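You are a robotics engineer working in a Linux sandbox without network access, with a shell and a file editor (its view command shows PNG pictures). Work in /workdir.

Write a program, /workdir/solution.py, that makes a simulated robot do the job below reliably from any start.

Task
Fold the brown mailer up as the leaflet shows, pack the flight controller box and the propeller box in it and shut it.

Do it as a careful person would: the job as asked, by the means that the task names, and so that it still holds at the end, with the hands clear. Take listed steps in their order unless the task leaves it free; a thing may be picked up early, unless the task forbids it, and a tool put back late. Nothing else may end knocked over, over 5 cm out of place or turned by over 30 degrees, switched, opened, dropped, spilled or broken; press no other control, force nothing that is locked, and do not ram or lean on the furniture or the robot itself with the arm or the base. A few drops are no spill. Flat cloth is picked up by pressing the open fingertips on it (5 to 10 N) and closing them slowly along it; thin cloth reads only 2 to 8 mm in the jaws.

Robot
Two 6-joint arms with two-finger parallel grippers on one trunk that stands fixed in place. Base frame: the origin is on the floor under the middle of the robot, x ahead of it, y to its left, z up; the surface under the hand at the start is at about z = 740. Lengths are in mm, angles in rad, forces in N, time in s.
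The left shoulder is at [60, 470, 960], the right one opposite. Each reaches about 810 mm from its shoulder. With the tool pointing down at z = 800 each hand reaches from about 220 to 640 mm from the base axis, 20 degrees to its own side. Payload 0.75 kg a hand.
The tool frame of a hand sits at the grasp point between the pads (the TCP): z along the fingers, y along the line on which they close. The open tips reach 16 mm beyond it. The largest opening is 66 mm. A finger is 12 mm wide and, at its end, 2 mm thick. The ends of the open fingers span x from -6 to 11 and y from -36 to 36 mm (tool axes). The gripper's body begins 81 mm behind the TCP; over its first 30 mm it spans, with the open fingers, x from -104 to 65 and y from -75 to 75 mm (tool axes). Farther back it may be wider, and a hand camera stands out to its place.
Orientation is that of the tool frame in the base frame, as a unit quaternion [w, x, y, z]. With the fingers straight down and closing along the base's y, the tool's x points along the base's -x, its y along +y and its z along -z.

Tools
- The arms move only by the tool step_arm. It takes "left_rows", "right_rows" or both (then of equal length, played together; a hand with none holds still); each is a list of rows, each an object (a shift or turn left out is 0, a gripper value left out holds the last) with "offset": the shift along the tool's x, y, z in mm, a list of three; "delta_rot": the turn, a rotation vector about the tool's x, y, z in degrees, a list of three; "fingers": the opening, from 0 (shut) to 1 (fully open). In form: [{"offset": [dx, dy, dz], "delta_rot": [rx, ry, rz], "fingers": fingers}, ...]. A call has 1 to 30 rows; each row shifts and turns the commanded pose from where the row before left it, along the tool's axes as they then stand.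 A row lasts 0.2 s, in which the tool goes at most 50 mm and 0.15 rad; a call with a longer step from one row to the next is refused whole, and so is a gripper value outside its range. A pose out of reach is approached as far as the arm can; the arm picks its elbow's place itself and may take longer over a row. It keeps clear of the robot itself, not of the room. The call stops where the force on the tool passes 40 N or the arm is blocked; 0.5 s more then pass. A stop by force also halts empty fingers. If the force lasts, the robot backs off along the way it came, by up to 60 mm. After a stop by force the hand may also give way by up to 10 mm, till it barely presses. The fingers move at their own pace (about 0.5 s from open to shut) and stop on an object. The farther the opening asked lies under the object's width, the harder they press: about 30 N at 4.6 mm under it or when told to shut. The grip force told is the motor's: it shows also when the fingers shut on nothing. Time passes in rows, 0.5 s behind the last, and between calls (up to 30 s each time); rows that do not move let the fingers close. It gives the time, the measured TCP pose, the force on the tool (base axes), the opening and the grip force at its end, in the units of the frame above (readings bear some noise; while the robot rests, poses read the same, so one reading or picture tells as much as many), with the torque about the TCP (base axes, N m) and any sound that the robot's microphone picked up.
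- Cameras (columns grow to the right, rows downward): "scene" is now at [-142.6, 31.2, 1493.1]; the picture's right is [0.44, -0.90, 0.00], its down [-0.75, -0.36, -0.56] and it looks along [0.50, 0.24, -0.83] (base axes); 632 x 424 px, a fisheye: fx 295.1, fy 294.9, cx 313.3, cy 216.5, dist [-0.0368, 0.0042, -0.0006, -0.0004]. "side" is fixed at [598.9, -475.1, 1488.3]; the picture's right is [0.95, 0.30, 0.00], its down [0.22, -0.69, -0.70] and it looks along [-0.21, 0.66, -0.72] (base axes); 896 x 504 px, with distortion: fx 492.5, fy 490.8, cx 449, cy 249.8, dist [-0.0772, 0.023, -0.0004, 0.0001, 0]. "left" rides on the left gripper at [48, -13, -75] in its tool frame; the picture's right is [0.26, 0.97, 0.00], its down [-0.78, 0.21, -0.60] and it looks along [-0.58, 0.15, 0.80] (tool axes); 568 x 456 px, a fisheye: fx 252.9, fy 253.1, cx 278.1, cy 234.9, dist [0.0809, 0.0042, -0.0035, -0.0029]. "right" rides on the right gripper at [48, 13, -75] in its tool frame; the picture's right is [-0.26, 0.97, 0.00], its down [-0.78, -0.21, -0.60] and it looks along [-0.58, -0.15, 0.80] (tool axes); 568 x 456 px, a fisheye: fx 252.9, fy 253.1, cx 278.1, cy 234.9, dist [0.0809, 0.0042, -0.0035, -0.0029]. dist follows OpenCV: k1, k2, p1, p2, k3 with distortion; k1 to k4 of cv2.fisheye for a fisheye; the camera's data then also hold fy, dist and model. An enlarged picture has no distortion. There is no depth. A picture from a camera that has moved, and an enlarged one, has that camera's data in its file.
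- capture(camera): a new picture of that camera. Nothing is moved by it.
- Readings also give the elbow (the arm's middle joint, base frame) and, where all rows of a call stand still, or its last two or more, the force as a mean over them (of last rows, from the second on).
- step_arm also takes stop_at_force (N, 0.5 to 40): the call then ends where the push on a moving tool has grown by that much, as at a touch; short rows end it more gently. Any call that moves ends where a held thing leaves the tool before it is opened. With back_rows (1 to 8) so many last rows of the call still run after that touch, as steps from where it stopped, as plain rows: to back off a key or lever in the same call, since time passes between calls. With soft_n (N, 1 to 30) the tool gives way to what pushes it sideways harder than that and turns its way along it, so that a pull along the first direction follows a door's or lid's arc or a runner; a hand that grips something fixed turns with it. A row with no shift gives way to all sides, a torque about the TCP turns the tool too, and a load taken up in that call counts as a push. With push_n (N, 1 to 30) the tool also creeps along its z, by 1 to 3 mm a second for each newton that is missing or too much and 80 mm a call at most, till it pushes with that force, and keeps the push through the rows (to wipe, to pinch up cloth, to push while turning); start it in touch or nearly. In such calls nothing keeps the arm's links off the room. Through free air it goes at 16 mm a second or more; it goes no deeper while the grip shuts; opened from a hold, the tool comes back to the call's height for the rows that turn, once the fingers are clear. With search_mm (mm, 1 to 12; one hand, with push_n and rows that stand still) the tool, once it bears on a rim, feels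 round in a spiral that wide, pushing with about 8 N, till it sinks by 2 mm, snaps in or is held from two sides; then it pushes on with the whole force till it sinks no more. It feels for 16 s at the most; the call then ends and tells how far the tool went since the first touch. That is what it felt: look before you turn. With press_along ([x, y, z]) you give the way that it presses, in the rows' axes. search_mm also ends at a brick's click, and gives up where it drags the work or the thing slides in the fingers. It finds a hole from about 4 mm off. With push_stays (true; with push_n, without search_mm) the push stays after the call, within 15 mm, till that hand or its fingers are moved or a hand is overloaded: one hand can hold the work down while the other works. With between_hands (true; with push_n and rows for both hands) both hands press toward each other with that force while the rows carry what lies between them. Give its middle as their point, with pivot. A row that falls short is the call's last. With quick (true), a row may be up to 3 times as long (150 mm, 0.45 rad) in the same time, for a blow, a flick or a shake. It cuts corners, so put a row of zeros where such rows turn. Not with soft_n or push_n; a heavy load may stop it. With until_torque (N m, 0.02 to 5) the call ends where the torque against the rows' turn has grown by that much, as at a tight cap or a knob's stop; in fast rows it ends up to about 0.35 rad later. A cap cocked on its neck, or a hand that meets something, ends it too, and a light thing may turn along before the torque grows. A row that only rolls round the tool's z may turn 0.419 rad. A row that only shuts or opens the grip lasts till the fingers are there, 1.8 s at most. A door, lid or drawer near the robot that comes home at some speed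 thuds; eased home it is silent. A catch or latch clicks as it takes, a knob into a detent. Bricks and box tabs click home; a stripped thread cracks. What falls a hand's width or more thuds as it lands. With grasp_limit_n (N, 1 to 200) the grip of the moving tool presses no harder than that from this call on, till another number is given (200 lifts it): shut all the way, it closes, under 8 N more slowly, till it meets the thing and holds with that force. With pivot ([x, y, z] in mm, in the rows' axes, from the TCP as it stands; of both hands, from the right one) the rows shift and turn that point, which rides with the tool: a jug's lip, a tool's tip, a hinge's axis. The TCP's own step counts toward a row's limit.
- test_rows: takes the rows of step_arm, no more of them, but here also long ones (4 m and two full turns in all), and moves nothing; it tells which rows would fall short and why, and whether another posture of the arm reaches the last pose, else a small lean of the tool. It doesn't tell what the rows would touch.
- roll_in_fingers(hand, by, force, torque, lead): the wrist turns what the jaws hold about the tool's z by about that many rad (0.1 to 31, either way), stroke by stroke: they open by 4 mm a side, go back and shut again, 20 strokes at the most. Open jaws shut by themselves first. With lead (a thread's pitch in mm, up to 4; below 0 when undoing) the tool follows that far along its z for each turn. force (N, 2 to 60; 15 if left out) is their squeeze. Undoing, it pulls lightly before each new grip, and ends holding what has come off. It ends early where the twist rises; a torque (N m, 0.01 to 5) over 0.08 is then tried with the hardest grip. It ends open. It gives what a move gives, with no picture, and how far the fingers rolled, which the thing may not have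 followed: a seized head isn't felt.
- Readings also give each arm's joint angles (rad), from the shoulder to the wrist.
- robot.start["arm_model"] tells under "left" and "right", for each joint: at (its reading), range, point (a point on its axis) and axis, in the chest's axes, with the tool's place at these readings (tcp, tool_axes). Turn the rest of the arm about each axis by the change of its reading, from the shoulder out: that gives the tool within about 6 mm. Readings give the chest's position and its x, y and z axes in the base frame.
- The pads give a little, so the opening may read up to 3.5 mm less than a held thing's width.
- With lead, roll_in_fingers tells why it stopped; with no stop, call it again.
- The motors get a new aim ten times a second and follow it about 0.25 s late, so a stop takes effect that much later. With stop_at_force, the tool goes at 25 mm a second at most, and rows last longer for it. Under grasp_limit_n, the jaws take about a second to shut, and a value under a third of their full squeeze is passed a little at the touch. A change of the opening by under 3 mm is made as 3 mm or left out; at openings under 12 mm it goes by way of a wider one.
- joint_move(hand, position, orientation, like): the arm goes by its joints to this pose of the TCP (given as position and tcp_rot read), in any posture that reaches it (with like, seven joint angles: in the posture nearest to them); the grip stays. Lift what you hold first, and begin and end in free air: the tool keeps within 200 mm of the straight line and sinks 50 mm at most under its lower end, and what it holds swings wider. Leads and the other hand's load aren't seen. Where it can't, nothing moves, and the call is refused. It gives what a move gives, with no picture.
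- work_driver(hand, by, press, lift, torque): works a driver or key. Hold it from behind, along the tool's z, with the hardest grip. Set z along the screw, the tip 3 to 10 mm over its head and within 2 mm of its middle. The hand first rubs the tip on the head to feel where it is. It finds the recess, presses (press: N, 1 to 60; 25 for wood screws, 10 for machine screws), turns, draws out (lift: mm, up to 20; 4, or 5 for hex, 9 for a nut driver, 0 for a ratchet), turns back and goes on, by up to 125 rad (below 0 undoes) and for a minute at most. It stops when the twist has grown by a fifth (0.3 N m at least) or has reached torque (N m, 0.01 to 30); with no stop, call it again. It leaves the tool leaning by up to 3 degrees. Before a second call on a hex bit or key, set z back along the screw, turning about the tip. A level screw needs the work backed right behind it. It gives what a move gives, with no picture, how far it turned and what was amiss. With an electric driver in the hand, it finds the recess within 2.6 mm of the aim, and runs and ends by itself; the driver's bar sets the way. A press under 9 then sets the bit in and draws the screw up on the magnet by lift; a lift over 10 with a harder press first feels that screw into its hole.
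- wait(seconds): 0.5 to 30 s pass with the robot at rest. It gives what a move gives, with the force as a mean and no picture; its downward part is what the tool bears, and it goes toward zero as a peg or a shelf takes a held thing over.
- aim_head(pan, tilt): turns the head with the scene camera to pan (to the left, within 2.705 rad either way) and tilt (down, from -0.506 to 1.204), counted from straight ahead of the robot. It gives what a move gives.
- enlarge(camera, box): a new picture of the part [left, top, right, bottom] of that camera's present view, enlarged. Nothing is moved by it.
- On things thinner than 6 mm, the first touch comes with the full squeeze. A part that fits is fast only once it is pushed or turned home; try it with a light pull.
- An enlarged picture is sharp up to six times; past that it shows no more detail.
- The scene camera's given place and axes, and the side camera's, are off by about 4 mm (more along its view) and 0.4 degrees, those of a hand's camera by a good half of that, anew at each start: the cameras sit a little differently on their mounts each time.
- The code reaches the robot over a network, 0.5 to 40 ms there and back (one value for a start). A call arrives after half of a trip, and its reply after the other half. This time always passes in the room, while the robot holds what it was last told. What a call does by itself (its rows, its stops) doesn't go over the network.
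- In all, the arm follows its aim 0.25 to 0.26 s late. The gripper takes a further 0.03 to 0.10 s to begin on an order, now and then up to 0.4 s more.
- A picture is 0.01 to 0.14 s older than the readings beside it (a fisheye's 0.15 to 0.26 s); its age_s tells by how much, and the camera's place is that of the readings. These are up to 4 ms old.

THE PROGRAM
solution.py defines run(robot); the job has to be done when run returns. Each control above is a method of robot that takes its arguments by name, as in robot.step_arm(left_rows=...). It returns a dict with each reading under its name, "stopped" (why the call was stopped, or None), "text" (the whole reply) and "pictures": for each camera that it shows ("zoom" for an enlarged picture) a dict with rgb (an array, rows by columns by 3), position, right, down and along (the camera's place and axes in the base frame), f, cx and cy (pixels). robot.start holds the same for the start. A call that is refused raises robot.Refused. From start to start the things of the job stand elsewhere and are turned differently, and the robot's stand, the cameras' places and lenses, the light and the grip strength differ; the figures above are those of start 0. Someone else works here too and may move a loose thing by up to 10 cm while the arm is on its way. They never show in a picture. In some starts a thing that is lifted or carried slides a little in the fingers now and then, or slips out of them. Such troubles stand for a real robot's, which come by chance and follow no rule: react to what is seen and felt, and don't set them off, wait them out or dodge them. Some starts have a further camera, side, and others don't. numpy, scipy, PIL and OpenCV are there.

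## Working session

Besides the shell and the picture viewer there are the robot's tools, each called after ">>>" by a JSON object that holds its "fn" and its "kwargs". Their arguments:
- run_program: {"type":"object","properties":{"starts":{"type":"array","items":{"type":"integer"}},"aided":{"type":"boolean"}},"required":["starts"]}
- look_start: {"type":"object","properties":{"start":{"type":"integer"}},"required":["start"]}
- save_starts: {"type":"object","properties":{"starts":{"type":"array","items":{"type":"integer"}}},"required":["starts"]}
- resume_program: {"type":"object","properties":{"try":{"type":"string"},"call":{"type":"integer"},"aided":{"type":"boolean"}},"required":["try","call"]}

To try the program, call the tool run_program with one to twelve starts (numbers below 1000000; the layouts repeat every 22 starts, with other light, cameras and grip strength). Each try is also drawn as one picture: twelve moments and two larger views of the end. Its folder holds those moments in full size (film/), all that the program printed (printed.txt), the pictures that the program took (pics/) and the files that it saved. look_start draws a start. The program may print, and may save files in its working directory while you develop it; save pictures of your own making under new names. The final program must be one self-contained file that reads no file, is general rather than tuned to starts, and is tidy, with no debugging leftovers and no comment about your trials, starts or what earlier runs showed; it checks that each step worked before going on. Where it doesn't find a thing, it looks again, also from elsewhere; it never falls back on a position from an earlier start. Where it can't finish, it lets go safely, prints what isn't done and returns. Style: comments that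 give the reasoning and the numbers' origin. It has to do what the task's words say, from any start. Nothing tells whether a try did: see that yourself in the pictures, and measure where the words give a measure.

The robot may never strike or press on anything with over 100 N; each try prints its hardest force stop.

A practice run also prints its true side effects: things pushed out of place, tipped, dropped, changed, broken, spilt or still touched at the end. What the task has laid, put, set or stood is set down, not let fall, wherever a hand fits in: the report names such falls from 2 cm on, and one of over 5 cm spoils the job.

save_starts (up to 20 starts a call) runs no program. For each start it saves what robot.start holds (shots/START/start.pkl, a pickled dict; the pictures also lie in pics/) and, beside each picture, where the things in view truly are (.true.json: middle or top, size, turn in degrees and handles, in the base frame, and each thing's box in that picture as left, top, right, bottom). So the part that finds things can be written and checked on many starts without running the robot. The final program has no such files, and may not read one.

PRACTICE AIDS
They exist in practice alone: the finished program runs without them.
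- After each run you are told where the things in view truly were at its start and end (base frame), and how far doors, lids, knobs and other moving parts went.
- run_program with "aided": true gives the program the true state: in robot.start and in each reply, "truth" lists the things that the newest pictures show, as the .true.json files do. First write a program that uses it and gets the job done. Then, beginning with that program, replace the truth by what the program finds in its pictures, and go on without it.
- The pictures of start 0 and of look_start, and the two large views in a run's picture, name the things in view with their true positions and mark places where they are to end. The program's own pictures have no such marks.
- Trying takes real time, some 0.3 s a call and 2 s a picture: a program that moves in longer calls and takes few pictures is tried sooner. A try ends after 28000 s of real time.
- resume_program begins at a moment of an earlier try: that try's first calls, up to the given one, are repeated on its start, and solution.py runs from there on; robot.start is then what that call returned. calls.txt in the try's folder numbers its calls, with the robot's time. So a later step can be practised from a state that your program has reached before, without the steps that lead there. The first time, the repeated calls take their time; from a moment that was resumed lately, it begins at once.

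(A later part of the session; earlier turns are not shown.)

```bash
cd /workdir && cat src/d_eyes.py dev/h.py dev/b.sh dev/r.sh
```

```text
# ---------------------------------------------------------------------------------------------
# Seeing. The mailer's outline is fitted to the edges in the pictures. While the blank lies flat it
# also serves as a target that calibrates the joints and the cameras' mounts.
# ---------------------------------------------------------------------------------------------
# Spread of the unknowns: per arm six joint zeros and the camera's mount (shift, turn), then the
# head camera's mount. The joint zeros make up the "2 to 6 degrees" of the robot's description.
ARM_SPREAD = np.r_[0.03, 0.01, 0.01, 0.07, 0.03, 0.07, [2.5] * 3, [0.003] * 3]
SETUP_SPREAD = np.r_[ARM_SPREAD, ARM_SPREAD, [5.0] * 3, [0.007] * 3]
PICTURE_SPREAD = np.r_[[0.3] * 3, [0.001] * 3]          # what is left unexplained in a single picture


class View:
    """A picture with its lens, and the pose that its camera truly had."""

    def __init__(self, picture, arm=None, reading=None):
        self.picture, self.arm = picture, arm
        self.q = arm.read_joints(reading) if arm else None
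        self.read_tool = arm.read_pose(reading) if arm else None
        self.rgb = gaussian_filter(picture["rgb"].astype(np.float32), (0.7, 0.7, 0))
        self.warmth = self.rgb[..., 0] - self.rgb[..., 2]      # the card is orange, the room grey
        self.light = self.rgb.mean(axis=2)
        self.columns = slice(24, 30) if arm is None else slice(0, 12) if arm.side < 0 else slice(12, 24)

    def locate(self, setup, slack=np.zeros(6)):
        """Set the camera's pose; returns how it moves (shift, turn) with each unknown of the setup."""
        told = self.picture
        place, axes = np.array(told["position"]), np.array([told["right"], told["down"], told["along"]]).T
        own = setup[self.columns]
        if self.arm is None:
            place, axes, moves = place + own[:3], turn(own[3:]) @ axes, np.eye(6)
        else:
            read_tip, read_tool = self.read_tool
            tip, tool, jacobian, _ = self.arm.chain(self.q + own[:6])
            place = tip + tool @ (read_tool.T @ (place - read_tip) + own[6:9])
            axes = tool @ turn(own[9:]) @ read_tool.T @ axes
            jacobian[:3] += np.cross(jacobian[3:].T, place - tip).T
            moves = np.hstack([jacobian, np.kron(np.eye(2), tool)])
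        self.place, self.axes = place + slack[:3], turn(slack[3:]) @ axes
        return moves

    def project(self, points):
        told = self.picture
        x, y, z = np.moveaxis((points - self.place) @ self.axes, -1, 0)
        if told.get("model") == "fisheye":
            radius = np.hypot(x, y) + 1e-9
            angle = np.arctan2(radius, z)
            scale = angle * np.polyval(np.r_[told["dist"][::-1], 1], angle ** 2) / radius
        else:
            scale = 1 / np.maximum(z, 1e-3)
        return np.stack([told["cx"] + told["f"] * x * scale,
                         told["cy"] + told.get("fy", told["f"]) * y * scale], axis=-1)

    def shows(self, pixels, border=4):
        height, width = self.light.shape
        return np.all((pixels > border) & (pixels < vec(width, height) - 1 - border), axis=-1)

    @staticmethod
    def sample(image, pixels):
        return map_coordinates(image, [pixels[..., 1], pixels[..., 0]], order=1, mode="nearest")

    def from_above(self, corner, size, step):
        """The colours on a level plane as a map, rows along x and columns along y, from `corner` on."""
        cells = np.indices((int(size[0] / step), int(size[1] / step), 1))[..., 0]
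        pixels = self.project(corner + step * np.moveaxis(cells, 0, -1))
        colours = np.dstack([self.sample(self.rgb[..., k], pixels) for k in range(3)])
        return colours * self.shows(pixels, 0)[..., None]


def inside(outline, points, margin=0.0):
    """Which points lie within the outline's convex hull, or up to `margin` outside it."""
    hull = cv2.convexHull(outline.astype(np.float32))[:, 0]
    sides = np.roll(hull, -1, axis=0) - hull
    normals = np.c_[sides[:, 1], -sides[:, 0]] / np.linalg.norm(sides, axis=1)[:, None]
    return (points @ normals.T - np.sum(hull * normals, axis=1)).max(axis=-1) < margin


def rim_points(panel, spacing=5.0):
    """Points along a panel's outline on the flat blank, with the direction out of the panel at each."""
    points, normals = [], []
    corners = panel.outline
    sense = np.sign(cv2.contourArea(corners.astype(np.float32), oriented=True))
    for a, b in zip(corners, np.roll(corners, -1, axis=0)):
        count = int(np.linalg.norm(b - a) / spacing) if np.linalg.norm(b - a) > 8 else 0
        for share in (np.arange(count) + 0.5) / max(count, 1):
            points.append(vec(*(a + share * (b - a)), CARD / 2))
            normals.append(sense * np.cross(unit(vec(*(b - a), 0)), Z))
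    return np.array(points), np.array(normals)


RIMS = {name: rim_points(panel) for name, panel in PANELS.items()}


def depth_of_card(frames, eye, points):
    """For the ray from the eye through each point: at what multiple of that way it first meets card."""
    nearest = np.full(len(points), np.inf)
    for name, (rotation, shift) in frames.items():
        start, rays = (eye - shift) @ rotation, (points - eye) @ rotation
        share = (CARD / 2 - start[2]) / (rays[:, 2] + 1e-12)
        hit = (share > 0) & inside(PANELS[name].outline, start[:2] + share[:, None] * rays[:, :2], 0.3)
        nearest = np.where(hit, np.minimum(nearest, share), nearest)
    return nearest


class Edges:
    """The parts of the mailer's outline that a view should show, and where the picture has them."""

    def __init__(self, mailer, view, names=PANELS):
        frames = mailer.panel_frames()
        owner, points, outward, across = [], [], [], []
        for name in names:
            rotation, shift = frames[name]
            owner += [name] * len(RIMS[name][0])
            points.append(RIMS[name][0] @ rotation.T + shift)
            outward.append(RIMS[name][1] @ rotation.T)
            across.append(np.tile(rotation[:, 2], (len(points[-1]), 1)))
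        points, outward, across = map(np.vstack, (points, outward, across))
        # Of the two corners of a card's edge, the one that lies farther out is its silhouette.
        sight = points - view.place
        distance = np.linalg.norm(sight, axis=1)
        out = np.cross(np.cross(outward, across), sight)
        out *= (np.sign(np.sum(out * outward, axis=1)) / np.linalg.norm(out, axis=1))[:, None]
        points = points + across * np.sign(np.sum(out * across, axis=1))[:, None] * CARD / 2
        # An edge shows if what lies just beyond it is the room, or other card well behind it.
        beyond = (depth_of_card(frames, view.place, points + 2.5 * out) - 1) * distance
        hidden = (depth_of_card(frames, view.place, points - 1.0 * out) - 1) * distance < -12
        pixels = view.project(points)
        keep = (beyond > 12) & ~hidden & view.shows(pixels)
        self.view, self.owner = view, np.array(owner)[keep]
        self.points, self.pixels, self.on_card = points[keep], pixels[keep], np.isfinite(beyond[keep])
        along = view.project(self.points + np.cross(outward, across)[keep]) - self.pixels
        normals = np.c_[along[:, 1], -along[:, 0]] / np.linalg.norm(along, axis=1)[:, None]
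        outwards = np.sum(normals * (view.project(self.points + out[keep]) - self.pixels), axis=1)
        self.normals, self.scale = normals * np.sign(outwards)[:, None], np.abs(outwards)   # px per mm

    def contrast(self, reach):
        """Edge strength across each edge point, every half pixel up to `reach` pixels either way, and
        whether the robot, which is nearly black, is in the way there."""
        steps = np.arange(-reach - 3, reach + 3.01, 0.5)
        probes = self.pixels[:, None] + steps[None, :, None] * self.normals[:, None]
        warmth, light = View.sample(self.view.warmth, probes), View.sample(self.view.light, probes)
        strength = warmth[:, 4:-8] - warmth[:, 8:-4]
        strength[self.on_card] = 1.5 * np.abs(light[:, 4:-8] - light[:, 8:-4])[self.on_card]
        dark = np.minimum(light[:, 12:], light[:, :-12]) < 45
        return steps[6:-6], strength * ~dark, dark

    def search(self, reach_mm):
        """The offset in pixels of the best edge near each point, and whether there is one."""
        reach = np.clip(reach_mm * self.scale, 2.5, 40)
        steps, strength, _ = self.contrast(int(np.ceil(reach.max(initial=3))))
        nearness = np.maximum(0, 1 - 0.35 * (steps / reach[:, None]) ** 2) * (np.abs(steps) <= reach[:, None])
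        rows, best = np.arange(len(reach)), np.clip(np.argmax(strength * nearness, axis=1), 1, len(steps) - 2)
        before, peak, after = (strength[rows, best + k] for k in (-1, 0, 1))
        fine = np.clip((before - after) / np.minimum(before - 2 * peak + after, -1e-6), -2, 2) / 4
        return steps[best] + fine, (peak > 9) & (peak >= before) & (peak >= after)


def fit(mailer, views, setup, setup_weight, spread, reaches):
    """Least-squares fit of the mailer, and of the setup if its weight (inverse covariance) is given, to
    the edges in the views. spread is how far off each of x, y, heading and the creases may be at first.
    Returns the mailer, the setup, its new weight and the share of the outline that was found."""
    start = np.r_[setup, mailer.origin[:2], mailer.heading, [mailer.angles[c] for c in CREASES],
                  np.zeros(6 * len(views))]
    first_slack = len(start) - 6 * len(views)
    prior = np.diag(np.r_[np.full(30, 1e-7), spread, np.tile(PICTURE_SPREAD, len(views))] ** -2.0)
    if setup_weight is not None:
        prior[:30, :30] = setup_weight
    state = start.copy()
    for reach in reaches:
        mailer = Mailer(*state[30:33], dict(zip(CREASES, state[33:first_slack])))
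        frames, blocks, offsets, widths, tally = mailer.panel_frames(), [], [], [], []
        for k, view in enumerate(views):
            slack = slice(first_slack + 6 * k, first_slack + 6 * k + 6)
            moves = view.locate(state[:30], state[slack])
            edges = Edges(mailer, view)
            offset, found = edges.search(reach)
            # pull: how the edge moves across itself in the picture as its point moves in space
            pull = np.stack([np.sum((view.project(edges.points + 0.1 * axis) - edges.pixels) * edges.normals, axis=1)
                             for axis in (X, Y, Z)], axis=1) / 0.1
            block = np.zeros((len(pull), len(state)))
            block[:, slack] = -np.hstack([pull, np.cross(edges.points - view.place, pull)])
            block[:, view.columns] = block[:, slack] @ moves
            block[:, 30:32] = pull[:, :2]
            block[:, 32] = np.radians(np.cross(edges.points - mailer.origin, pull)[:, 2])
            for column, crease in enumerate(CREASES, 33):
                rotation, shift = frames[crease]
                lever = edges.points - (rotation @ PANELS[crease].pivot + shift)
                swing = np.radians(np.cross(lever, pull) @ (rotation @ PANELS[crease].axis))
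                block[:, column] = swing * np.isin(edges.owner, CARRIED[crease])
            blocks.append(block[found])
            offsets.append(offset[found])
            widths.append(np.maximum(0.6, reach * edges.scale[found] / 5))
            clear = ~edges.contrast(1)[2].any(axis=1) & ~edges.on_card
            tally.append((found & (np.abs(offset) < 1 + edges.scale))[clear])
        block, offset, width = np.vstack(blocks), np.concatenate(offsets), np.concatenate(widths)
        change = np.zeros(len(state))
        for _ in range(6):                  # Cauchy weights keep false edges from pulling
            weight = 1 / (width ** 2 + (offset - block @ change) ** 2) / 2
            normal = prior + (block.T * weight) @ block
            change = np.linalg.solve(normal, prior @ (start - state) + block.T @ (weight * offset))
        state = state + change
    mailer = Mailer(*state[30:33], dict(zip(CREASES, state[33:first_slack])))
    tally = np.concatenate(tally)
    return mailer, state[:30], np.linalg.inv(np.linalg.inv(normal)[:30, :30]), tally.sum() / (len(tally) + 10)


MAP_CORNER, MAP_SIZE, MAP_STEP = vec(-150, -450, TABLE + CARD), (1150, 1250), 4.0


def warmth_map(view):
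    """How orange the table looks from above, whatever the brightness, and where it is in sight."""
    colours = view.from_above(MAP_CORNER, MAP_SIZE, MAP_STEP)
    return (colours[..., 0] - colours[..., 2]) / (colours.sum(axis=2) + 30), colours.mean(axis=2) > 45


def spot(mailer, view, shades, headings):
    """A first guess at the mailer's place: where its silhouette best covers what is card-coloured."""
    (warmth, seen), (grey, orange), half = warmth_map(view), shades, 80
    card = (np.clip(2 * (warmth - grey) / (orange - grey) - 1, -1, 1) * seen).astype(np.float32)
    best = (-np.inf, None)
    for heading in headings:
        shape = np.zeros((2 * half + 1, 2 * half + 1), np.uint8)
        for corners in Mailer(*mailer.origin[:2], heading, mailer.angles).corners().values():
            rays = corners - view.place
            cells = (view.place + rays * (MAP_CORNER[2] - view.place[2]) / rays[:, 2:] - mailer.origin) / MAP_STEP + half
            cv2.fillPoly(shape, [np.round(cells[:, 1::-1]).astype(np.int32)], 1)
        pattern = 2.0 * shape - cv2.dilate(shape, np.ones((13, 13)))
        score = cv2.matchTemplate(card, pattern.astype(np.float32), cv2.TM_CCORR)
        if score.max() > best[0]:
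            cell = np.array(np.unravel_index(score.argmax(), score.shape))
            best = score.max(), Mailer(*(MAP_CORNER[:2] + MAP_STEP * (cell + half)), heading, mailer.angles)
    return best[1]


def scan(mailer, view, crease, angles):
    """Of these angles of one crease, the one at which the picture best shows the edges that go with it."""
    scores = []
    for angle in angles:
        edges = Edges(Mailer(*mailer.origin[:2], mailer.heading, mailer.angles | {crease: angle}), view)
        _, strength, dark = edges.contrast(2)
        scores.append(np.sum((np.minimum(strength.max(axis=1), 30) - 12) * ~dark.any(axis=1)))
    return angles[int(np.argmax(scores))]


class Eyes:
    """Takes pictures and keeps the calibration and the estimate of the mailer up to date."""

    def __init__(self, hands):
        self.hands, self.robot = hands, hands.robot
        self.setup, self.weight = np.zeros(30), np.diag(SETUP_SPREAD ** -2.0)
        self.mailer = self.shades = None
        # The head stays turned this way, so that its camera's error stays the same.
        self.robot.aim_head(pan=0.2, tilt=0.95)
        hands.wait(1)
        self.wide = View(self.robot.capture(camera="scene")["pictures"]["scene"])

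    def head_view(self, place, half):
        """An enlarged picture that reaches `half` mm to each side of a place."""
        self.wide.locate(self.setup)
        middle = self.wide.project(place)
        reach = half * self.wide.picture["f"] / np.linalg.norm(place - self.wide.place)
        size = self.wide.light.shape[::-1]
        box = np.r_[np.clip(middle - reach, 0, size), np.clip(middle + reach, 0, size)]
        view = View(self.robot.enlarge(camera="scene", box=[int(k) for k in box])["pictures"]["zoom"])
        view.locate(self.setup)
        return view

    def hand_view(self, arm):
        view = View(self.robot.capture(camera=arm.name)["pictures"][arm.name], arm, self.hands.reading)
        view.locate(self.setup)
        return view

    def find_blank(self):
        """Look for the flat blank all over the work area. Returns whether its outline was seen."""
        view = self.head_view(vec(400, 150, TABLE), 370)
        # The light may have any cast, so the table's and the card's colour are taken from the work area.
        warmth, seen = (image[95:190, 60:250] for image in warmth_map(view))
        self.shades = np.percentile(warmth[seen], [25, 93])
        guess = spot(Mailer(370, 150, 0), view, self.shades, range(-180, 180, 3))
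        self.mailer, _, _, share = fit(guess, [view], self.setup, self.weight,
                                       np.r_[20, 20, 5, np.full(len(CREASES), 0.01)], (12, 8, 5, 3, 2))
        self.mailer.angles = dict.fromkeys(CREASES, 0.0)
        return share > 0.35

    def calibrate(self, views):
        """Learn the setup from views of the flat blank. Returns whether they agreed with each other."""
        mailer, setup, weight, share = fit(self.mailer, views, self.setup, self.weight,
                                           np.r_[8, 8, 2, np.full(len(CREASES), 0.01)],
                                           (25, 16, 10, 6, 4, 2.5, 2))
        trace("calibrate", share, mailer.origin, mailer.heading, setup[:6] * 1e3, setup[12:18] * 1e3)
        if share > 0.55:
            self.mailer, self.setup, self.weight = Mailer(*mailer.origin[:2], mailer.heading), setup, weight
            self.hands.left.zero, self.hands.right.zero = setup[:6], setup[12:18]
        return share > 0.55

    def look(self, expected=None):
        """See where the mailer lies now, for it may have slid or been moved, and how far the creases
        that have just been worked on are from the angles expected of them."""
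        expected = expected or {}
        known = self.mailer
        guess = Mailer(*known.origin[:2], known.heading, known.angles | expected)
        flat = known.angles["back"] == 0
        view = self.head_view(known.origin + known.axes @ (vec(0, 70, 0) if flat else vec(0, 20, 60)), 320 if flat else 250)
        self.mailer, share = self.match(guess, view, expected)
        trace("look", share, self.mailer.origin[:2], self.mailer.heading, ' '.join(f'{ab(c)}={a:.0f}' for c, a in self.mailer.angles.items() if abs(a) > 2.5))
        if share < 0.35:
            raise Trouble("the mailer is no longer seen")

    def match(self, guess, view, loose):
        spread = np.r_[20, 20, 5, [15 if c in loose else 4 if guess.angles[c] else 1e-6 for c in CREASES]]
        placed = spot(guess, view, self.shades, guess.heading + np.arange(-45, 46, 3))
        results = []
        for mailer in (guess, placed):
            rough = fit(mailer, [view], self.setup, None, np.r_[20, 20, 5, np.full(len(CREASES), 1e-6)], (12, 8, 5))[0]
            mailer = Mailer(*rough.origin[:2], rough.heading, guess.angles)
            for crease in loose:
                mailer.angles[crease] = scan(mailer, view, crease, np.arange(-29.5, 125, 4))
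            mailer, _, _, share = fit(mailer, [view], self.setup, None, spread, (5, 3, 2))
            mailer.angles = {c: a if guess.angles[c] else 0.0 for c, a in mailer.angles.items()}
            results.append((mailer, share))
        return max(results, key=lambda result: result[1])

# ---- dev harness ----
import threading, os, pickle, time, traceback, builtins
np.set_printoptions(precision=1, suppress=True, linewidth=200)
def trace(*a):
    with open('log.txt','a') as f: builtins.print(*[round(float(x),2) if isinstance(x,(float,np.floating)) else x for x in a],file=f)
SHORT={'front wall':'front','back wall':'back','outer wall':'outer','wall top':'top','inner wall':'inner','lid wing':'wing','tuck flap':'flap','lid flap':'flap'}
def ab(n): return ''.join(w[0] for w in n.split()).upper() if ' ' in n else n
class Proxy:
    def __init__(s,r,n): s.r=r;s.n=n;s.start=r.start;s.Refused=r.Refused;s.things=[];s.t=0
    def __getattr__(s,name):
        f=getattr(s.r,name)
        def call(**k):
            s.n+=1;r=f(**k);t=r.get('truth');s.t=r.get('time_s',s.t)
            if t and r.get('pictures'): s.things=t['things'] if isinstance(t,dict) else t
            if r.get('stopped'): trace('  STOP call',s.n,r['stopped'])
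            if name=='step_arm' and any(w in r.get('text','') for w in('short','reach','meet','could not')): trace('  SHORT call',s.n,[l[:300] for l in r['text'].split('\n') if any(w in l for w in('short','reach','meet','could not'))])
            if 'click' in r.get('text','') or 'thud' in r.get('text',''): trace('  SOUND call',s.n,[l for l in r['text'].split('\n') if 'click' in l or 'thud' in l])
            return r
        return call
    def truth(s):
        ang={};M=None;other={}
        for x in s.things:
            n=x['name']
            if n=='brown mailer': M=x
            elif 'now' in x and n.startswith('brown'):
                n=n[13:]
                for a,b in SHORT.items(): n=n.replace(a,b)
                ang[n]=x['now']
            elif n.endswith(' box'): other[n]=x
        return M,ang,other
class Dev:
    def __init__(s,robot,watch,state=None):
        global check,D
        t=threading.Timer(watch,lambda:os._exit(3));t.daemon=True;t.start();D=s;s.k=0;s.t0=time.time()
        st=pickle.load(open(state,'rb')) if state else None
        s.r=Proxy(robot,st['n'] if st else 0);check=s.check;s.side='side' in robot.start.get('pictures',{}) or bool(st and st['side'])
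        s.H=Hands.__new__(Hands)
        if st:
            s.H.robot,s.H.reading=s.r,st['reading']
            for h in('left','right'):
                a=Arm.__new__(Arm);a.__dict__.update(st[h]);setattr(s.H,h,a)
            s.E=Eyes.__new__(Eyes);s.E.__dict__.update(st['eyes']);s.E.hands,s.E.robot=s.H,s.r;s.E.mailer=Mailer(*st['mailer']);s.E.wide=View(st['wide'])
            if 'shades' not in st['eyes']:
                s.E.wide.locate(s.E.setup);w,k=(im[95:190,60:250] for im in warmth_map(s.E.wide));s.E.shades=np.percentile(w[k],[25,93]);s.E.mailer.angles=dict.fromkeys(CREASES,0.)
        else:
            s.H=Hands(s.r);s.E=Eyes(s.H)
        if st: s.E.mailer.angles={c:a if abs(a)>2.5 or c in('lid',) and st['mailer'][3]['back']>5 else 0. for c,a in s.E.mailer.angles.items()}
        s.F=WORKER(s.H,s.E)
    def stage(s,name):
        m=s.E.mailer
        pickle.dump(dict(n=s.r.n,reading=s.H.reading,left=s.H.left.__dict__,right=s.H.right.__dict__,side=s.side,wide=s.E.wide.picture,mailer=(*m.origin[:2],m.heading,m.angles),
            eyes={k:v for k,v in s.E.__dict__.items() if k not in('hands','robot','mailer','wide')}),open(f'st_{name}.pkl','wb'))
        trace(f'== stage {name} call {s.r.n} t{s.r.t:.0f} real {time.time()-s.t0:.0f}')
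    def check(s,tag,half=190,z=40,side=False):
        v=s.E.head_view(s.E.mailer.origin+s.E.mailer.axes@vec(0,20,z),half);M,ang,other=s.r.truth();ims=[v.picture['rgb']]
        if side and s.side:
            if not hasattr(s,'sv'): s.sv=s.r.capture(camera='side')['pictures']['side']
            w=View(s.sv);w.locate(np.zeros(30));p=s.E.mailer.origin+z*Z;c=w.project(p);k=half*s.sv['f']/np.linalg.norm(p-w.place)
            ims.append(s.r.enlarge(camera='side',box=[int(x) for x in np.r_[np.clip(c-k,0,[896,504]),np.clip(c+k,0,[896,504])]])['pictures']['zoom']['rgb'])
            M2,a2,o2=s.r.truth();M=M or M2;ang=a2|ang;other=o2|other
        for im in ims:
            im=cv2.resize(np.ascontiguousarray(im[...,::-1]),(420,420),interpolation=cv2.INTER_AREA);cv2.putText(im,tag,(4,16),0,.55,(0,255,255),1,cv2.LINE_AA);cv2.imwrite(f'chk{s.k:03d}.png',im);s.k+=1
        pickle.dump(dict(pic=v.picture,setup=s.E.setup,shades=s.E.shades,est=(*s.E.mailer.origin[:2],s.E.mailer.heading,s.E.mailer.angles),M=M,ang=ang,other=other,tag=tag,reading={k:x for k,x in s.H.reading.items() if k!='truth'}),open(f'obs{s.r.n:04d}.pkl','wb'))
        s.ang=ang;s.M=M
        trace(f'[{tag}]',M and f"M{M['centre']} y{M['yaw']} t{M['tilt']}",' '.join(f'{ab(n)}={a:.0f}' for n,a in ang.items() if abs(a)>1.5),s.tips())
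    def tips(s):
        out=''
        for a in s.F.arms:
            p=s.F.tip(a);want=s.E.mailer.local(a.true_pose(a.q)[0])*vec(a.side,1,1)
            if p[0]<300: out+=f" | {a.name[0]} {p.round(0)} e{(p-want).round(0)} F{(s.E.mailer.axes.T@np.array(s.H.reading[a.name+'_contact_force'])*vec(a.side,1,1)).round(0)} g{s.H.gap(a):.0f}"
        return out.replace('.','').replace('  ',' ')
    def do(s,*steps):
        try:
            for f in steps:
                (getattr(s.F,f) if isinstance(f,str) else f)();s.stage(f if isinstance(f,str) else f.__name__)
        except Exception:
            trace(traceback.format_exc(limit=-4));s.check('ERR')

def probe(arm,*poses):
    rows=[];p0,r0=arm.command
    for P in poses:
        q=arm.joints_for(P.place,P.axes)
        if q is None: return 'no IK'
        p,r=arm.chain(q)[:2];rows.append({'offset':(r0.T@(p-TIP*r[:,2]-p0+TIP*r0[:,2])).tolist(),'delta_rot':np.degrees(rotvec_of(r0.T@r)).tolist()});p0,r0=p,r
    return D.r.r.test_rows(**{arm.name+'_rows':rows})['text']

def angle(name):
    v=D.E.head_view(D.E.mailer.origin+D.E.mailer.axes@(PANELS[name].pivot*1.3+vec(0,PANELS[name].outline[:,1].mean(),0)),60);return D.r.truth()[1].get(name)
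#!/bin/bash
# dev build: b.sh 'body of run'
cd /workdir; (cat src/[a-y]_*.py dev/h.py; echo; cat ${2:-/dev/null}; echo "WORKER = [c for c in list(globals().values()) if isinstance(c, type) and issubclass(c, Worker)][-1]"; echo "def run(robot):"; echo "    $1") > solution.py; python3 -m py_compile solution.py && date
#!/bin/bash
# r.sh run cols scale [first count] : montage of check pictures + log
cd /workdir/runs/$1*; f=$(ls chk*.png 2>/dev/null| tail -n +${4:-1} | head -${5:-99}); [ -n "$f" ] && python3 - $2 $3 $f <<'P'
import sys;sys.path.insert(0,'/workdir/dev')
from mont import mont
mont(sys.argv[3:],int(sys.argv[1]),'/workdir/view/a.png',float(sys.argv[2]),labels=[' ']*99)
P
[ -z "$4" ] && cat log.txt; date
```

```bash
cd /workdir && dev/b.sh "Dev(robot,1800).do('survey','align','fold_back_wall','fold_front_wall','fold_ears','roll_left','roll_right')"
```

```text
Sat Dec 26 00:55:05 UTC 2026
```

>>> {"fn": "run_program", "kwargs": {"starts": [7,0,22,29], "aided": true}}

```text
start 7: the program ran to its end; ended at 230 s after 119 calls; force stops 0; side effects: none; picture: runs/040_start7/film.png
truly, at the start (base frame, mm): brown mailer middle [339.0, 153.0, 741.0], turned -92.0 degrees; flight controller box middle [507.0, -133.0, 749.0], turned 0.0 degrees; brown mailer inside top [343.0, 153.0, 743.0], turned -92.0 degrees; propeller box middle [360.0, 479.0, 749.0], turned 1.0 degrees; brown mailer right wall top middle [333.0, -7.0, 741.0], turned to 0.0 degrees (shut 90.0, open 0.0); brown mailer right inner wall middle [331.0, -41.0, 741.0], turned to 0.0 degrees (shut 90.0, open 0.0); brown mailer right outer wall middle [334.0, 28.0, 741.0], turned to -0.0 degrees (shut 90.0, open 0.0); brown mailer left inner wall middle [347.0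, 347.0, 741.0], turned to 0.0 degrees (shut 90.0, open 0.0); brown mailer right back ear middle [421.0, 35.0, 741.0], turned to 0.0 degrees (shut 90.0, open 0.0); brown mailer left wall top middle [346.0, 313.0, 741.0], turned to 0.0 degrees (shut 90.0, open 0.0); brown mailer right front ear middle [248.0, 42.0, 741.0], turned to -0.0 degrees (shut 90.0, open 0.0); brown mailer left outer wall middle [344.0, 278.0, 741.0], turned to -0.0 degrees (shut 90.0, open 0.0); brown mailer left back ear middle [431.0, 264.0, 741.0], turned to 0.0 degrees (shut 90.0, open 0.0); brown mailer right lid wing middle [510.0, 41.0, 741.0], turned to 0.0 degrees (shut 90.0, open 0.0); brown mailer left front ear middle [257.0, 272.0, 741.0], turned to -0.0 degrees (shut 90.0, open 0.0); brown mailer back wall middle [427.0, 150.0, 741.0], turned to -0.0 degrees (shut 90.0, open 0.0)
truly, at the end (base frame, mm): brown mailer middle [381.0, 87.0, 742.0], turned -93.0 degrees; flight controller box middle [507.0, -133.0, 749.0], turned 0.0 degrees; brown mailer inside top [385.0, 87.0, 743.0], turned -93.0 degrees; propeller box middle [360.0, 479.0, 749.0], turned 1.0 degrees; brown mailer left front ear middle [310.0, 205.0, 765.0], turned to 18.7 degrees (shut 90.0, open 0.0); brown mailer back wall middle [468.0, 83.0, 750.0], turned to 15.5 degrees (shut 90.0, open 0.0); brown mailer front wall middle [299.0, 91.0, 759.0], turned to 34.3 degrees (shut 90.0, open 0.0); brown mailer right outer wall middle [375.0, -38.0, 742.0], turned to 0.2 degrees (shut 90.0, open 0.0); brown mailer right back ear middle [461.0, -32.0, 750.0], turned to 0.2 degrees (shut 90.0, open 0.0); brown mailer left outer wall middle [387.0, 212.0, 742.0], turned to 0.0 degrees (shut 90.0, open 0.0); brown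 mailer right front ear middle [294.0, -23.0, 759.0], turned to 0.1 degrees (shut 90.0, open 0.0); brown mailer left wall top middle [389.0, 247.0, 742.0], turned to 0.2 degrees (shut 90.0, open 0.0); brown mailer right wall top middle [373.0, -72.0, 742.0], turned to 0.7 degrees (shut 90.0, open 0.0); brown mailer lid middle [551.0, 79.0, 772.0], turned to -1.2 degrees (shut 90.0, open 0.0); brown mailer left back ear middle [472.0, 198.0, 750.0], turned to 0.0 degrees (shut 90.0, open 0.0); brown mailer left inner wall middle [391.0, 281.0, 742.0], turned to -0.0 degrees (shut 90.0, open 0.0)
truly, parts that move: brown mailer right wall top turns from 90 (shut) to 0 (open) degrees: 0 at the start, 0 to 0.9 on the way, 0.7 at the end; brown mailer right inner wall turns from 90 (shut) to 0 (open) degrees: 0 at the start, 0 to 0 on the way, -0 at the end; brown mailer right outer wall turns from 90 (shut) to 0 (open) degrees: -0 at the start, -0 to 0.3 on the way, 0.2 at the end; brown mailer left inner wall turns from 90 (shut) to 0 (open) degrees: 0 at the start, 0 to 0 on the way, -0 at the end; brown mailer right back ear turns from 90 (shut) to 0 (open) degrees: 0 at the start, 0 to 0.3 on the way, 0.2 at the end; brown mailer left wall top turns from 90 (shut) to 0 (open) degrees: 0 at the start, 0 to 0.3 on the way, 0.2 at the end; brown mailer right front ear turns from 90 (shut) to 0 (open) degrees: -0 at the start, -0 to 0.1 on the way, 0.1 at the end; brown mailer left outer wall turns from 90 (shut) to 0 (open) degrees: -0 at the start, -0.1 to -0 on the way, 0 at the end

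start 0: the program ran to its end; ended at 264 s after 129 calls; force stops 0; side effects: mailer right side is still touched; picture: runs/040_start0/film.png
truly, at the start (base frame, mm): brown mailer middle [330.0, 68.0, 741.0], turned -88.0 degrees; flight controller box middle [538.0, -115.0, 749.0], turned 69.0 degrees; brown mailer inside top [334.0, 69.0, 743.0], turned -88.0 degrees; propeller box middle [361.0, 431.0, 749.0], turned -167.0 degrees; brown mailer right front ear middle [248.0, -50.0, 741.0], turned to -0.0 degrees (shut 90.0, open 0.0); brown mailer left inner wall middle [321.0, 262.0, 741.0], turned to 0.0 degrees (shut 90.0, open 0.0); brown mailer right outer wall middle [335.0, -56.0, 741.0], turned to -0.0 degrees (shut 90.0, open 0.0); brown mailer left wall top middle [323.0, 228.0, 741.0], turned to 0.0 degrees (shut 90.0, open 0.0); brown mailer right wall top middle [336.0, -91.0, 741.0], turned to 0.0 degrees (shut 90.0, open 0.0); brown mailer left outer wall middle [324.0, 193.0, 741.0], turned to -0.0 degrees (shut 90.0, open 0.0); brown mailer left back ear middle [411.0, 187.0, 741.0], turned to 0.0 degrees (shut 90.0, open 0.0); brown mailer right inner wall middle [338.0, -126.0, 741.0], turned to 0.0 degrees (shut 90.0, open 0.0); brown mailer front wall middle [242.0, 65.0, 741.0], turned to -0.0 degrees (shut 90.0, open 0.0); brown mailer right back ear middle [421.0, -43.0, 741.0], turned to 0.0 degrees (shut 90.0, open 0.0); brown mailer left front ear middle [238.0, 179.0, 741.0], turned to -0.0 degrees (shut 90.0, open 0.0); brown mailer left lid wing middle [500.0, 181.0, 741.0], turned to 0.0 degrees (shut 90.0, open 0.0)
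truly, at the end (base frame, mm): brown mailer middle [393.0, 87.0, 741.0], turned -106.0 degrees; flight controller box middle [535.0, -131.0, 749.0], turned 74.0 degrees; brown mailer inside top [397.0, 86.0, 743.0], turned -106.0 degrees; propeller box middle [361.0, 431.0, 749.0], turned -167.0 degrees; brown mailer right wall top middle [349.0, -67.0, 741.0], turned to 0.8 degrees (shut 90.0, open 0.0); brown mailer right outer wall middle [358.0, -33.0, 741.0], turned to -0.1 degrees (shut 90.0, open 0.0); brown mailer right inner wall middle [339.0, -99.0, 742.0], turned to -0.0 degrees (shut 90.0, open 0.0); brown mailer left inner wall middle [447.0, 274.0, 742.0], turned to 0.3 degrees (shut 90.0, open 0.0); brown mailer right front ear middle [289.0, -2.0, 765.0], turned to 0.0 degrees (shut 90.0, open 0.0); brown mailer left wall top middle [438.0, 241.0, 742.0], turned to 0.2 degrees (shut 90.0, open 0.0); brown mailer right back ear middle [444.0, -47.0, 742.0], turned to 0.2 degrees (shut 90.0, open 0.0); brown mailer left outer wall middle [428.0, 207.0, 742.0], turned to 0.0 degrees (shut 90.0, open 0.0); brown mailer left back ear middle [508.0, 173.0, 742.0], turned to 0.0 degrees (shut 90.0, open 0.0); brown mailer left front ear middle [357.0, 216.0, 769.0], turned to 14.1 degrees (shut 90.0, open 0.0); brown mailer left lid wing middle [590.0, 137.0, 752.0], turned to 25.6 degrees (shut 90.0, open 0.0); brown mailer front wall middle [320.0, 108.0, 766.0], turned to 50.7 degrees (shut 90.0, open 0.0)
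truly, parts that move: brown mailer right front ear turns from 90 (shut) to 0 (open) degrees: -0 at the start, -0 to -0 on the way, 0 at the end; brown mailer left inner wall turns from 90 (shut) to 0 (open) degrees: 0 at the start, 0 to 0.5 on the way, 0.3 at the end; brown mailer right outer wall turns from 90 (shut) to 0 (open) degrees: -0 at the start, -0.1 to 0.4 on the way, -0.1 at the end; brown mailer left wall top turns from 90 (shut) to 0 (open) degrees: 0 at the start, -0.5 to 0.4 on the way, 0.2 at the end; brown mailer right wall top turns from 90 (shut) to 0 (open) degrees: 0 at the start, 0 to 0.8 on the way, 0.8 at the end; brown mailer left outer wall turns from 90 (shut) to 0 (open) degrees: -0 at the start, -0.1 to 0.1 on the way, 0 at the end; brown mailer left back ear turns from 90 (shut) to 0 (open) degrees: 0 at the start, 0 to 0 on the way, 0 at the end; brown mailer right inner wall turns from 90 (shut) to 0 (open) degrees: 0 at the start, 0 to 0 on the way, -0 at the end

start 22: the program ran to its end; ended at 233 s after 114 calls; force stops 0; side effects: none; picture: runs/040_start22/film.png
truly, at the start (base frame, mm): brown mailer middle [330.0, 68.0, 741.0], turned -88.0 degrees; flight controller box middle [538.0, -115.0, 749.0], turned 69.0 degrees; brown mailer inside top [334.0, 69.0, 743.0], turned -88.0 degrees; propeller box middle [361.0, 431.0, 749.0], turned -167.0 degrees; brown mailer right outer wall middle [335.0, -56.0, 741.0], turned to -0.0 degrees (shut 90.0, open 0.0); brown mailer right wall top middle [336.0, -91.0, 741.0], turned to 0.0 degrees (shut 90.0, open 0.0); brown mailer right inner wall middle [338.0, -126.0, 741.0], turned to 0.0 degrees (shut 90.0, open 0.0); brown mailer right back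 ear middle [421.0, -43.0, 741.0], turned to 0.0 degrees (shut 90.0, open 0.0); brown mailer right front ear middle [248.0, -50.0, 741.0], turned to -0.0 degrees (shut 90.0, open 0.0); brown mailer back wall middle [418.0, 72.0, 741.0], turned to -0.0 degrees (shut 90.0, open 0.0); brown mailer front wall middle [242.0, 65.0, 741.0], turned to -0.0 degrees (shut 90.0, open 0.0); brown mailer right lid wing middle [509.0, -29.0, 741.0], turned to 0.0 degrees (shut 90.0, open 0.0); small white pack middle [378.0, -243.0, 749.0], turned -86.0 degrees; small blue pack middle [298.0, -243.0, 749.0], turned -88.0 degrees; brown mailer left inner wall middle [321.0, 262.0, 741.0], turned to 0.0 degrees (shut 90.0, open 0.0); brown mailer left wall top middle [323.0, 228.0, 741.0], turned to 0.0 degrees (shut 90.0, open 0.0)
truly, at the end (base frame, mm): brown mailer middle [375.0, 82.0, 760.0], turned -97.0 degrees; flight controller box middle [538.0, -115.0, 749.0], turned 69.0 degrees; brown mailer inside top [379.0, 81.0, 760.0], turned -97.0 degrees; propeller box middle [361.0, 431.0, 749.0], turned -167.0 degrees; brown mailer right inner wall middle [351.0, -111.0, 760.0], turned to -0.0 degrees (shut 90.0, open 0.0); brown mailer left inner wall middle [400.0, 275.0, 760.0], turned to 0.1 degrees (shut 90.0, open 0.0); brown mailer right wall top middle [355.0, -77.0, 760.0], turned to 0.8 degrees (shut 90.0, open 0.0); brown mailer left wall top middle [395.0, 241.0, 760.0], turned to 0.4 degrees (shut 90.0, open 0.0); brown mailer left front ear middle [338.0, 202.0, 809.0], turned to -15.4 degrees (shut 90.0, open 0.0); brown mailer right front ear middle [307.0, -24.0, 809.0], turned to -21.2 degrees (shut 90.0, open 0.0); small white pack middle [378.0, -243.0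, 749.0], turned -86.0 degrees; brown mailer right outer wall middle [359.0, -42.0, 760.0], turned to 0.1 degrees (shut 90.0, open 0.0); small blue pack middle [298.0, -243.0, 749.0], turned -88.0 degrees; brown mailer left outer wall middle [391.0, 206.0, 760.0], turned to 0.0 degrees (shut 90.0, open 0.0); small blue pack middle [378.0, -295.0, 749.0], turned -92.0 degrees; brown mailer right back ear middle [444.0, -43.0, 742.0], turned to 0.3 degrees (shut 90.0, open 0.0)
truly, parts that move: brown mailer right outer wall turns from 90 (shut) to 0 (open) degrees: -0 at the start, -0 to 0.9 on the way, 0.1 at the end; brown mailer right wall top turns from 90 (shut) to 0 (open) degrees: 0 at the start, 0 to 0.8 on the way, 0.8 at the end; brown mailer right inner wall turns from 90 (shut) to 0 (open) degrees: 0 at the start, 0 to 0 on the way, -0 at the end; brown mailer right back ear turns from 90 (shut) to 0 (open) degrees: 0 at the start, 0 to 0.3 on the way, 0.3 at the end; brown mailer right front ear turns from 90 (shut) to 0 (open) degrees: -0 at the start, -41.1 to -0 on the way, -21.2 at the end; brown mailer back wall turns from 90 (shut) to 0 (open) degrees: -0 at the start, -0.1 to 19.3 on the way, 19.3 at the end; brown mailer front wall turns from 90 (shut) to 0 (open) degrees: -0 at the start, -0 to 150.1 on the way, 89.2 at the end; brown mailer right lid wing turns from 90 (shut) to 0 (open) degrees: 0 at the start, 0 to 0.4 on the way, 0.4 at the end

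start 29: the program ran to its end; ended at 307 s after 139 calls; force stops 0; side effects: mailer left side is still touched; picture: runs/040_start29/film.png
truly, at the start (base frame, mm): brown mailer middle [339.0, 153.0, 741.0], turned -92.0 degrees; flight controller box middle [507.0, -133.0, 749.0], turned 0.0 degrees; brown mailer inside top [343.0, 153.0, 743.0], turned -92.0 degrees; propeller box middle [360.0, 479.0, 749.0], turned 1.0 degrees; brown mailer left inner wall middle [347.0, 347.0, 741.0], turned to 0.0 degrees (shut 90.0, open 0.0); brown mailer left wall top middle [346.0, 313.0, 741.0], turned to 0.0 degrees (shut 90.0, open 0.0); brown mailer left outer wall middle [344.0, 278.0, 741.0], turned to -0.0 degrees (shut 90.0, open 0.0); brown mailer right wall top middle [333.0, -7.0, 741.0], turned to 0.0 degrees (shut 90.0, open 0.0); brown mailer right front ear middle [248.0, 42.0, 741.0], turned to -0.0 degrees (shut 90.0, open 0.0); brown mailer right outer wall middle [334.0, 28.0, 741.0], turned to -0.0 degrees (shut 90.0, open 0.0); brown mailer right inner wall middle [331.0, -41.0, 741.0], turned to 0.0 degrees (shut 90.0, open 0.0); brown mailer left front ear middle [257.0, 272.0, 741.0], turned to -0.0 degrees (shut 90.0, open 0.0); brown mailer left back ear middle [431.0, 264.0, 741.0], turned to 0.0 degrees (shut 90.0, open 0.0); brown mailer right back ear middle [421.0, 35.0, 741.0], turned to 0.0 degrees (shut 90.0, open 0.0); brown mailer front wall middle [252.0, 157.0, 741.0], turned to 0.0 degrees (shut 90.0, open 0.0); brown mailer left lid wing middle [518.0, 251.0, 741.0], turned to 0.0 degrees (shut 90.0, open 0.0)
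truly, at the end (base frame, mm): brown mailer middle [385.0, 90.0, 742.0], turned -103.0 degrees; flight controller box middle [507.0, -133.0, 749.0], turned 0.0 degrees; brown mailer inside top [389.0, 89.0, 743.0], turned -103.0 degrees; propeller box middle [360.0, 479.0, 749.0], turned 1.0 degrees; brown mailer left wall top middle [420.0, 246.0, 741.0], turned to 0.8 degrees (shut 90.0, open 0.0); brown mailer left outer wall middle [413.0, 212.0, 741.0], turned to -0.1 degrees (shut 90.0, open 0.0); brown mailer right back ear middle [428.0, -37.0, 769.0], turned to -10.1 degrees (shut 90.0, open 0.0); brown mailer left inner wall middle [428.0, 279.0, 742.0], turned to -0.0 degrees (shut 90.0, open 0.0); brown mailer left back ear middle [445.0, 167.0, 778.0], turned to 94.0 degrees (shut 90.0, open 0.0); brown mailer right lid wing middle [467.0, -37.0, 846.0], turned to 0.3 degrees (shut 90.0, open 0.0); brown mailer right wall top middle [350.0, -66.0, 742.0], turned to 1.1 degrees (shut 90.0, open 0.0); brown mailer right outer wall middle [357.0, -32.0, 742.0], turned to -0.0 degrees (shut 90.0, open 0.0); brown mailer left front ear middle [343.0, 195.0, 780.0], turned to 82.5 degrees (shut 90.0, open 0.0); brown mailer right inner wall middle [342.0, -99.0, 742.0], turned to -0.0 degrees (shut 90.0, open 0.0); brown mailer left lid wing middle [509.0, 169.0, 850.0], turned to 13.9 degrees (shut 90.0, open 0.0); brown mailer back wall middle [450.0, 75.0, 772.0], turned to 72.3 degrees (shut 90.0, open 0.0)
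truly, parts that move: brown mailer left inner wall turns from 90 (shut) to 0 (open) degrees: 0 at the start, 0 to 0 on the way, -0 at the end; brown mailer left wall top turns from 90 (shut) to 0 (open) degrees: 0 at the start, 0 to 0.9 on the way, 0.8 at the end; brown mailer left outer wall turns from 90 (shut) to 0 (open) degrees: -0 at the start, -0.7 to -0 on the way, -0.1 at the end; brown mailer right wall top turns from 90 (shut) to 0 (open) degrees: 0 at the start, 0 to 1.1 on the way, 1.1 at the end; brown mailer right front ear turns from 90 (shut) to 0 (open) degrees: -0 at the start, -0 to -0 on the way, 0 at the end; brown mailer right outer wall turns from 90 (shut) to 0 (open) degrees: -0 at the start, -0.1 to 2.2 on the way, -0 at the end; brown mailer right inner wall turns from 90 (shut) to 0 (open) degrees: 0 at the start, 0 to 0.1 on the way, -0 at the end; brown mailer left front ear turns from 90 (shut) to 0 (open) degrees: -0 at the start, -0 to 152.2 on the way, 82.5 at the end
```

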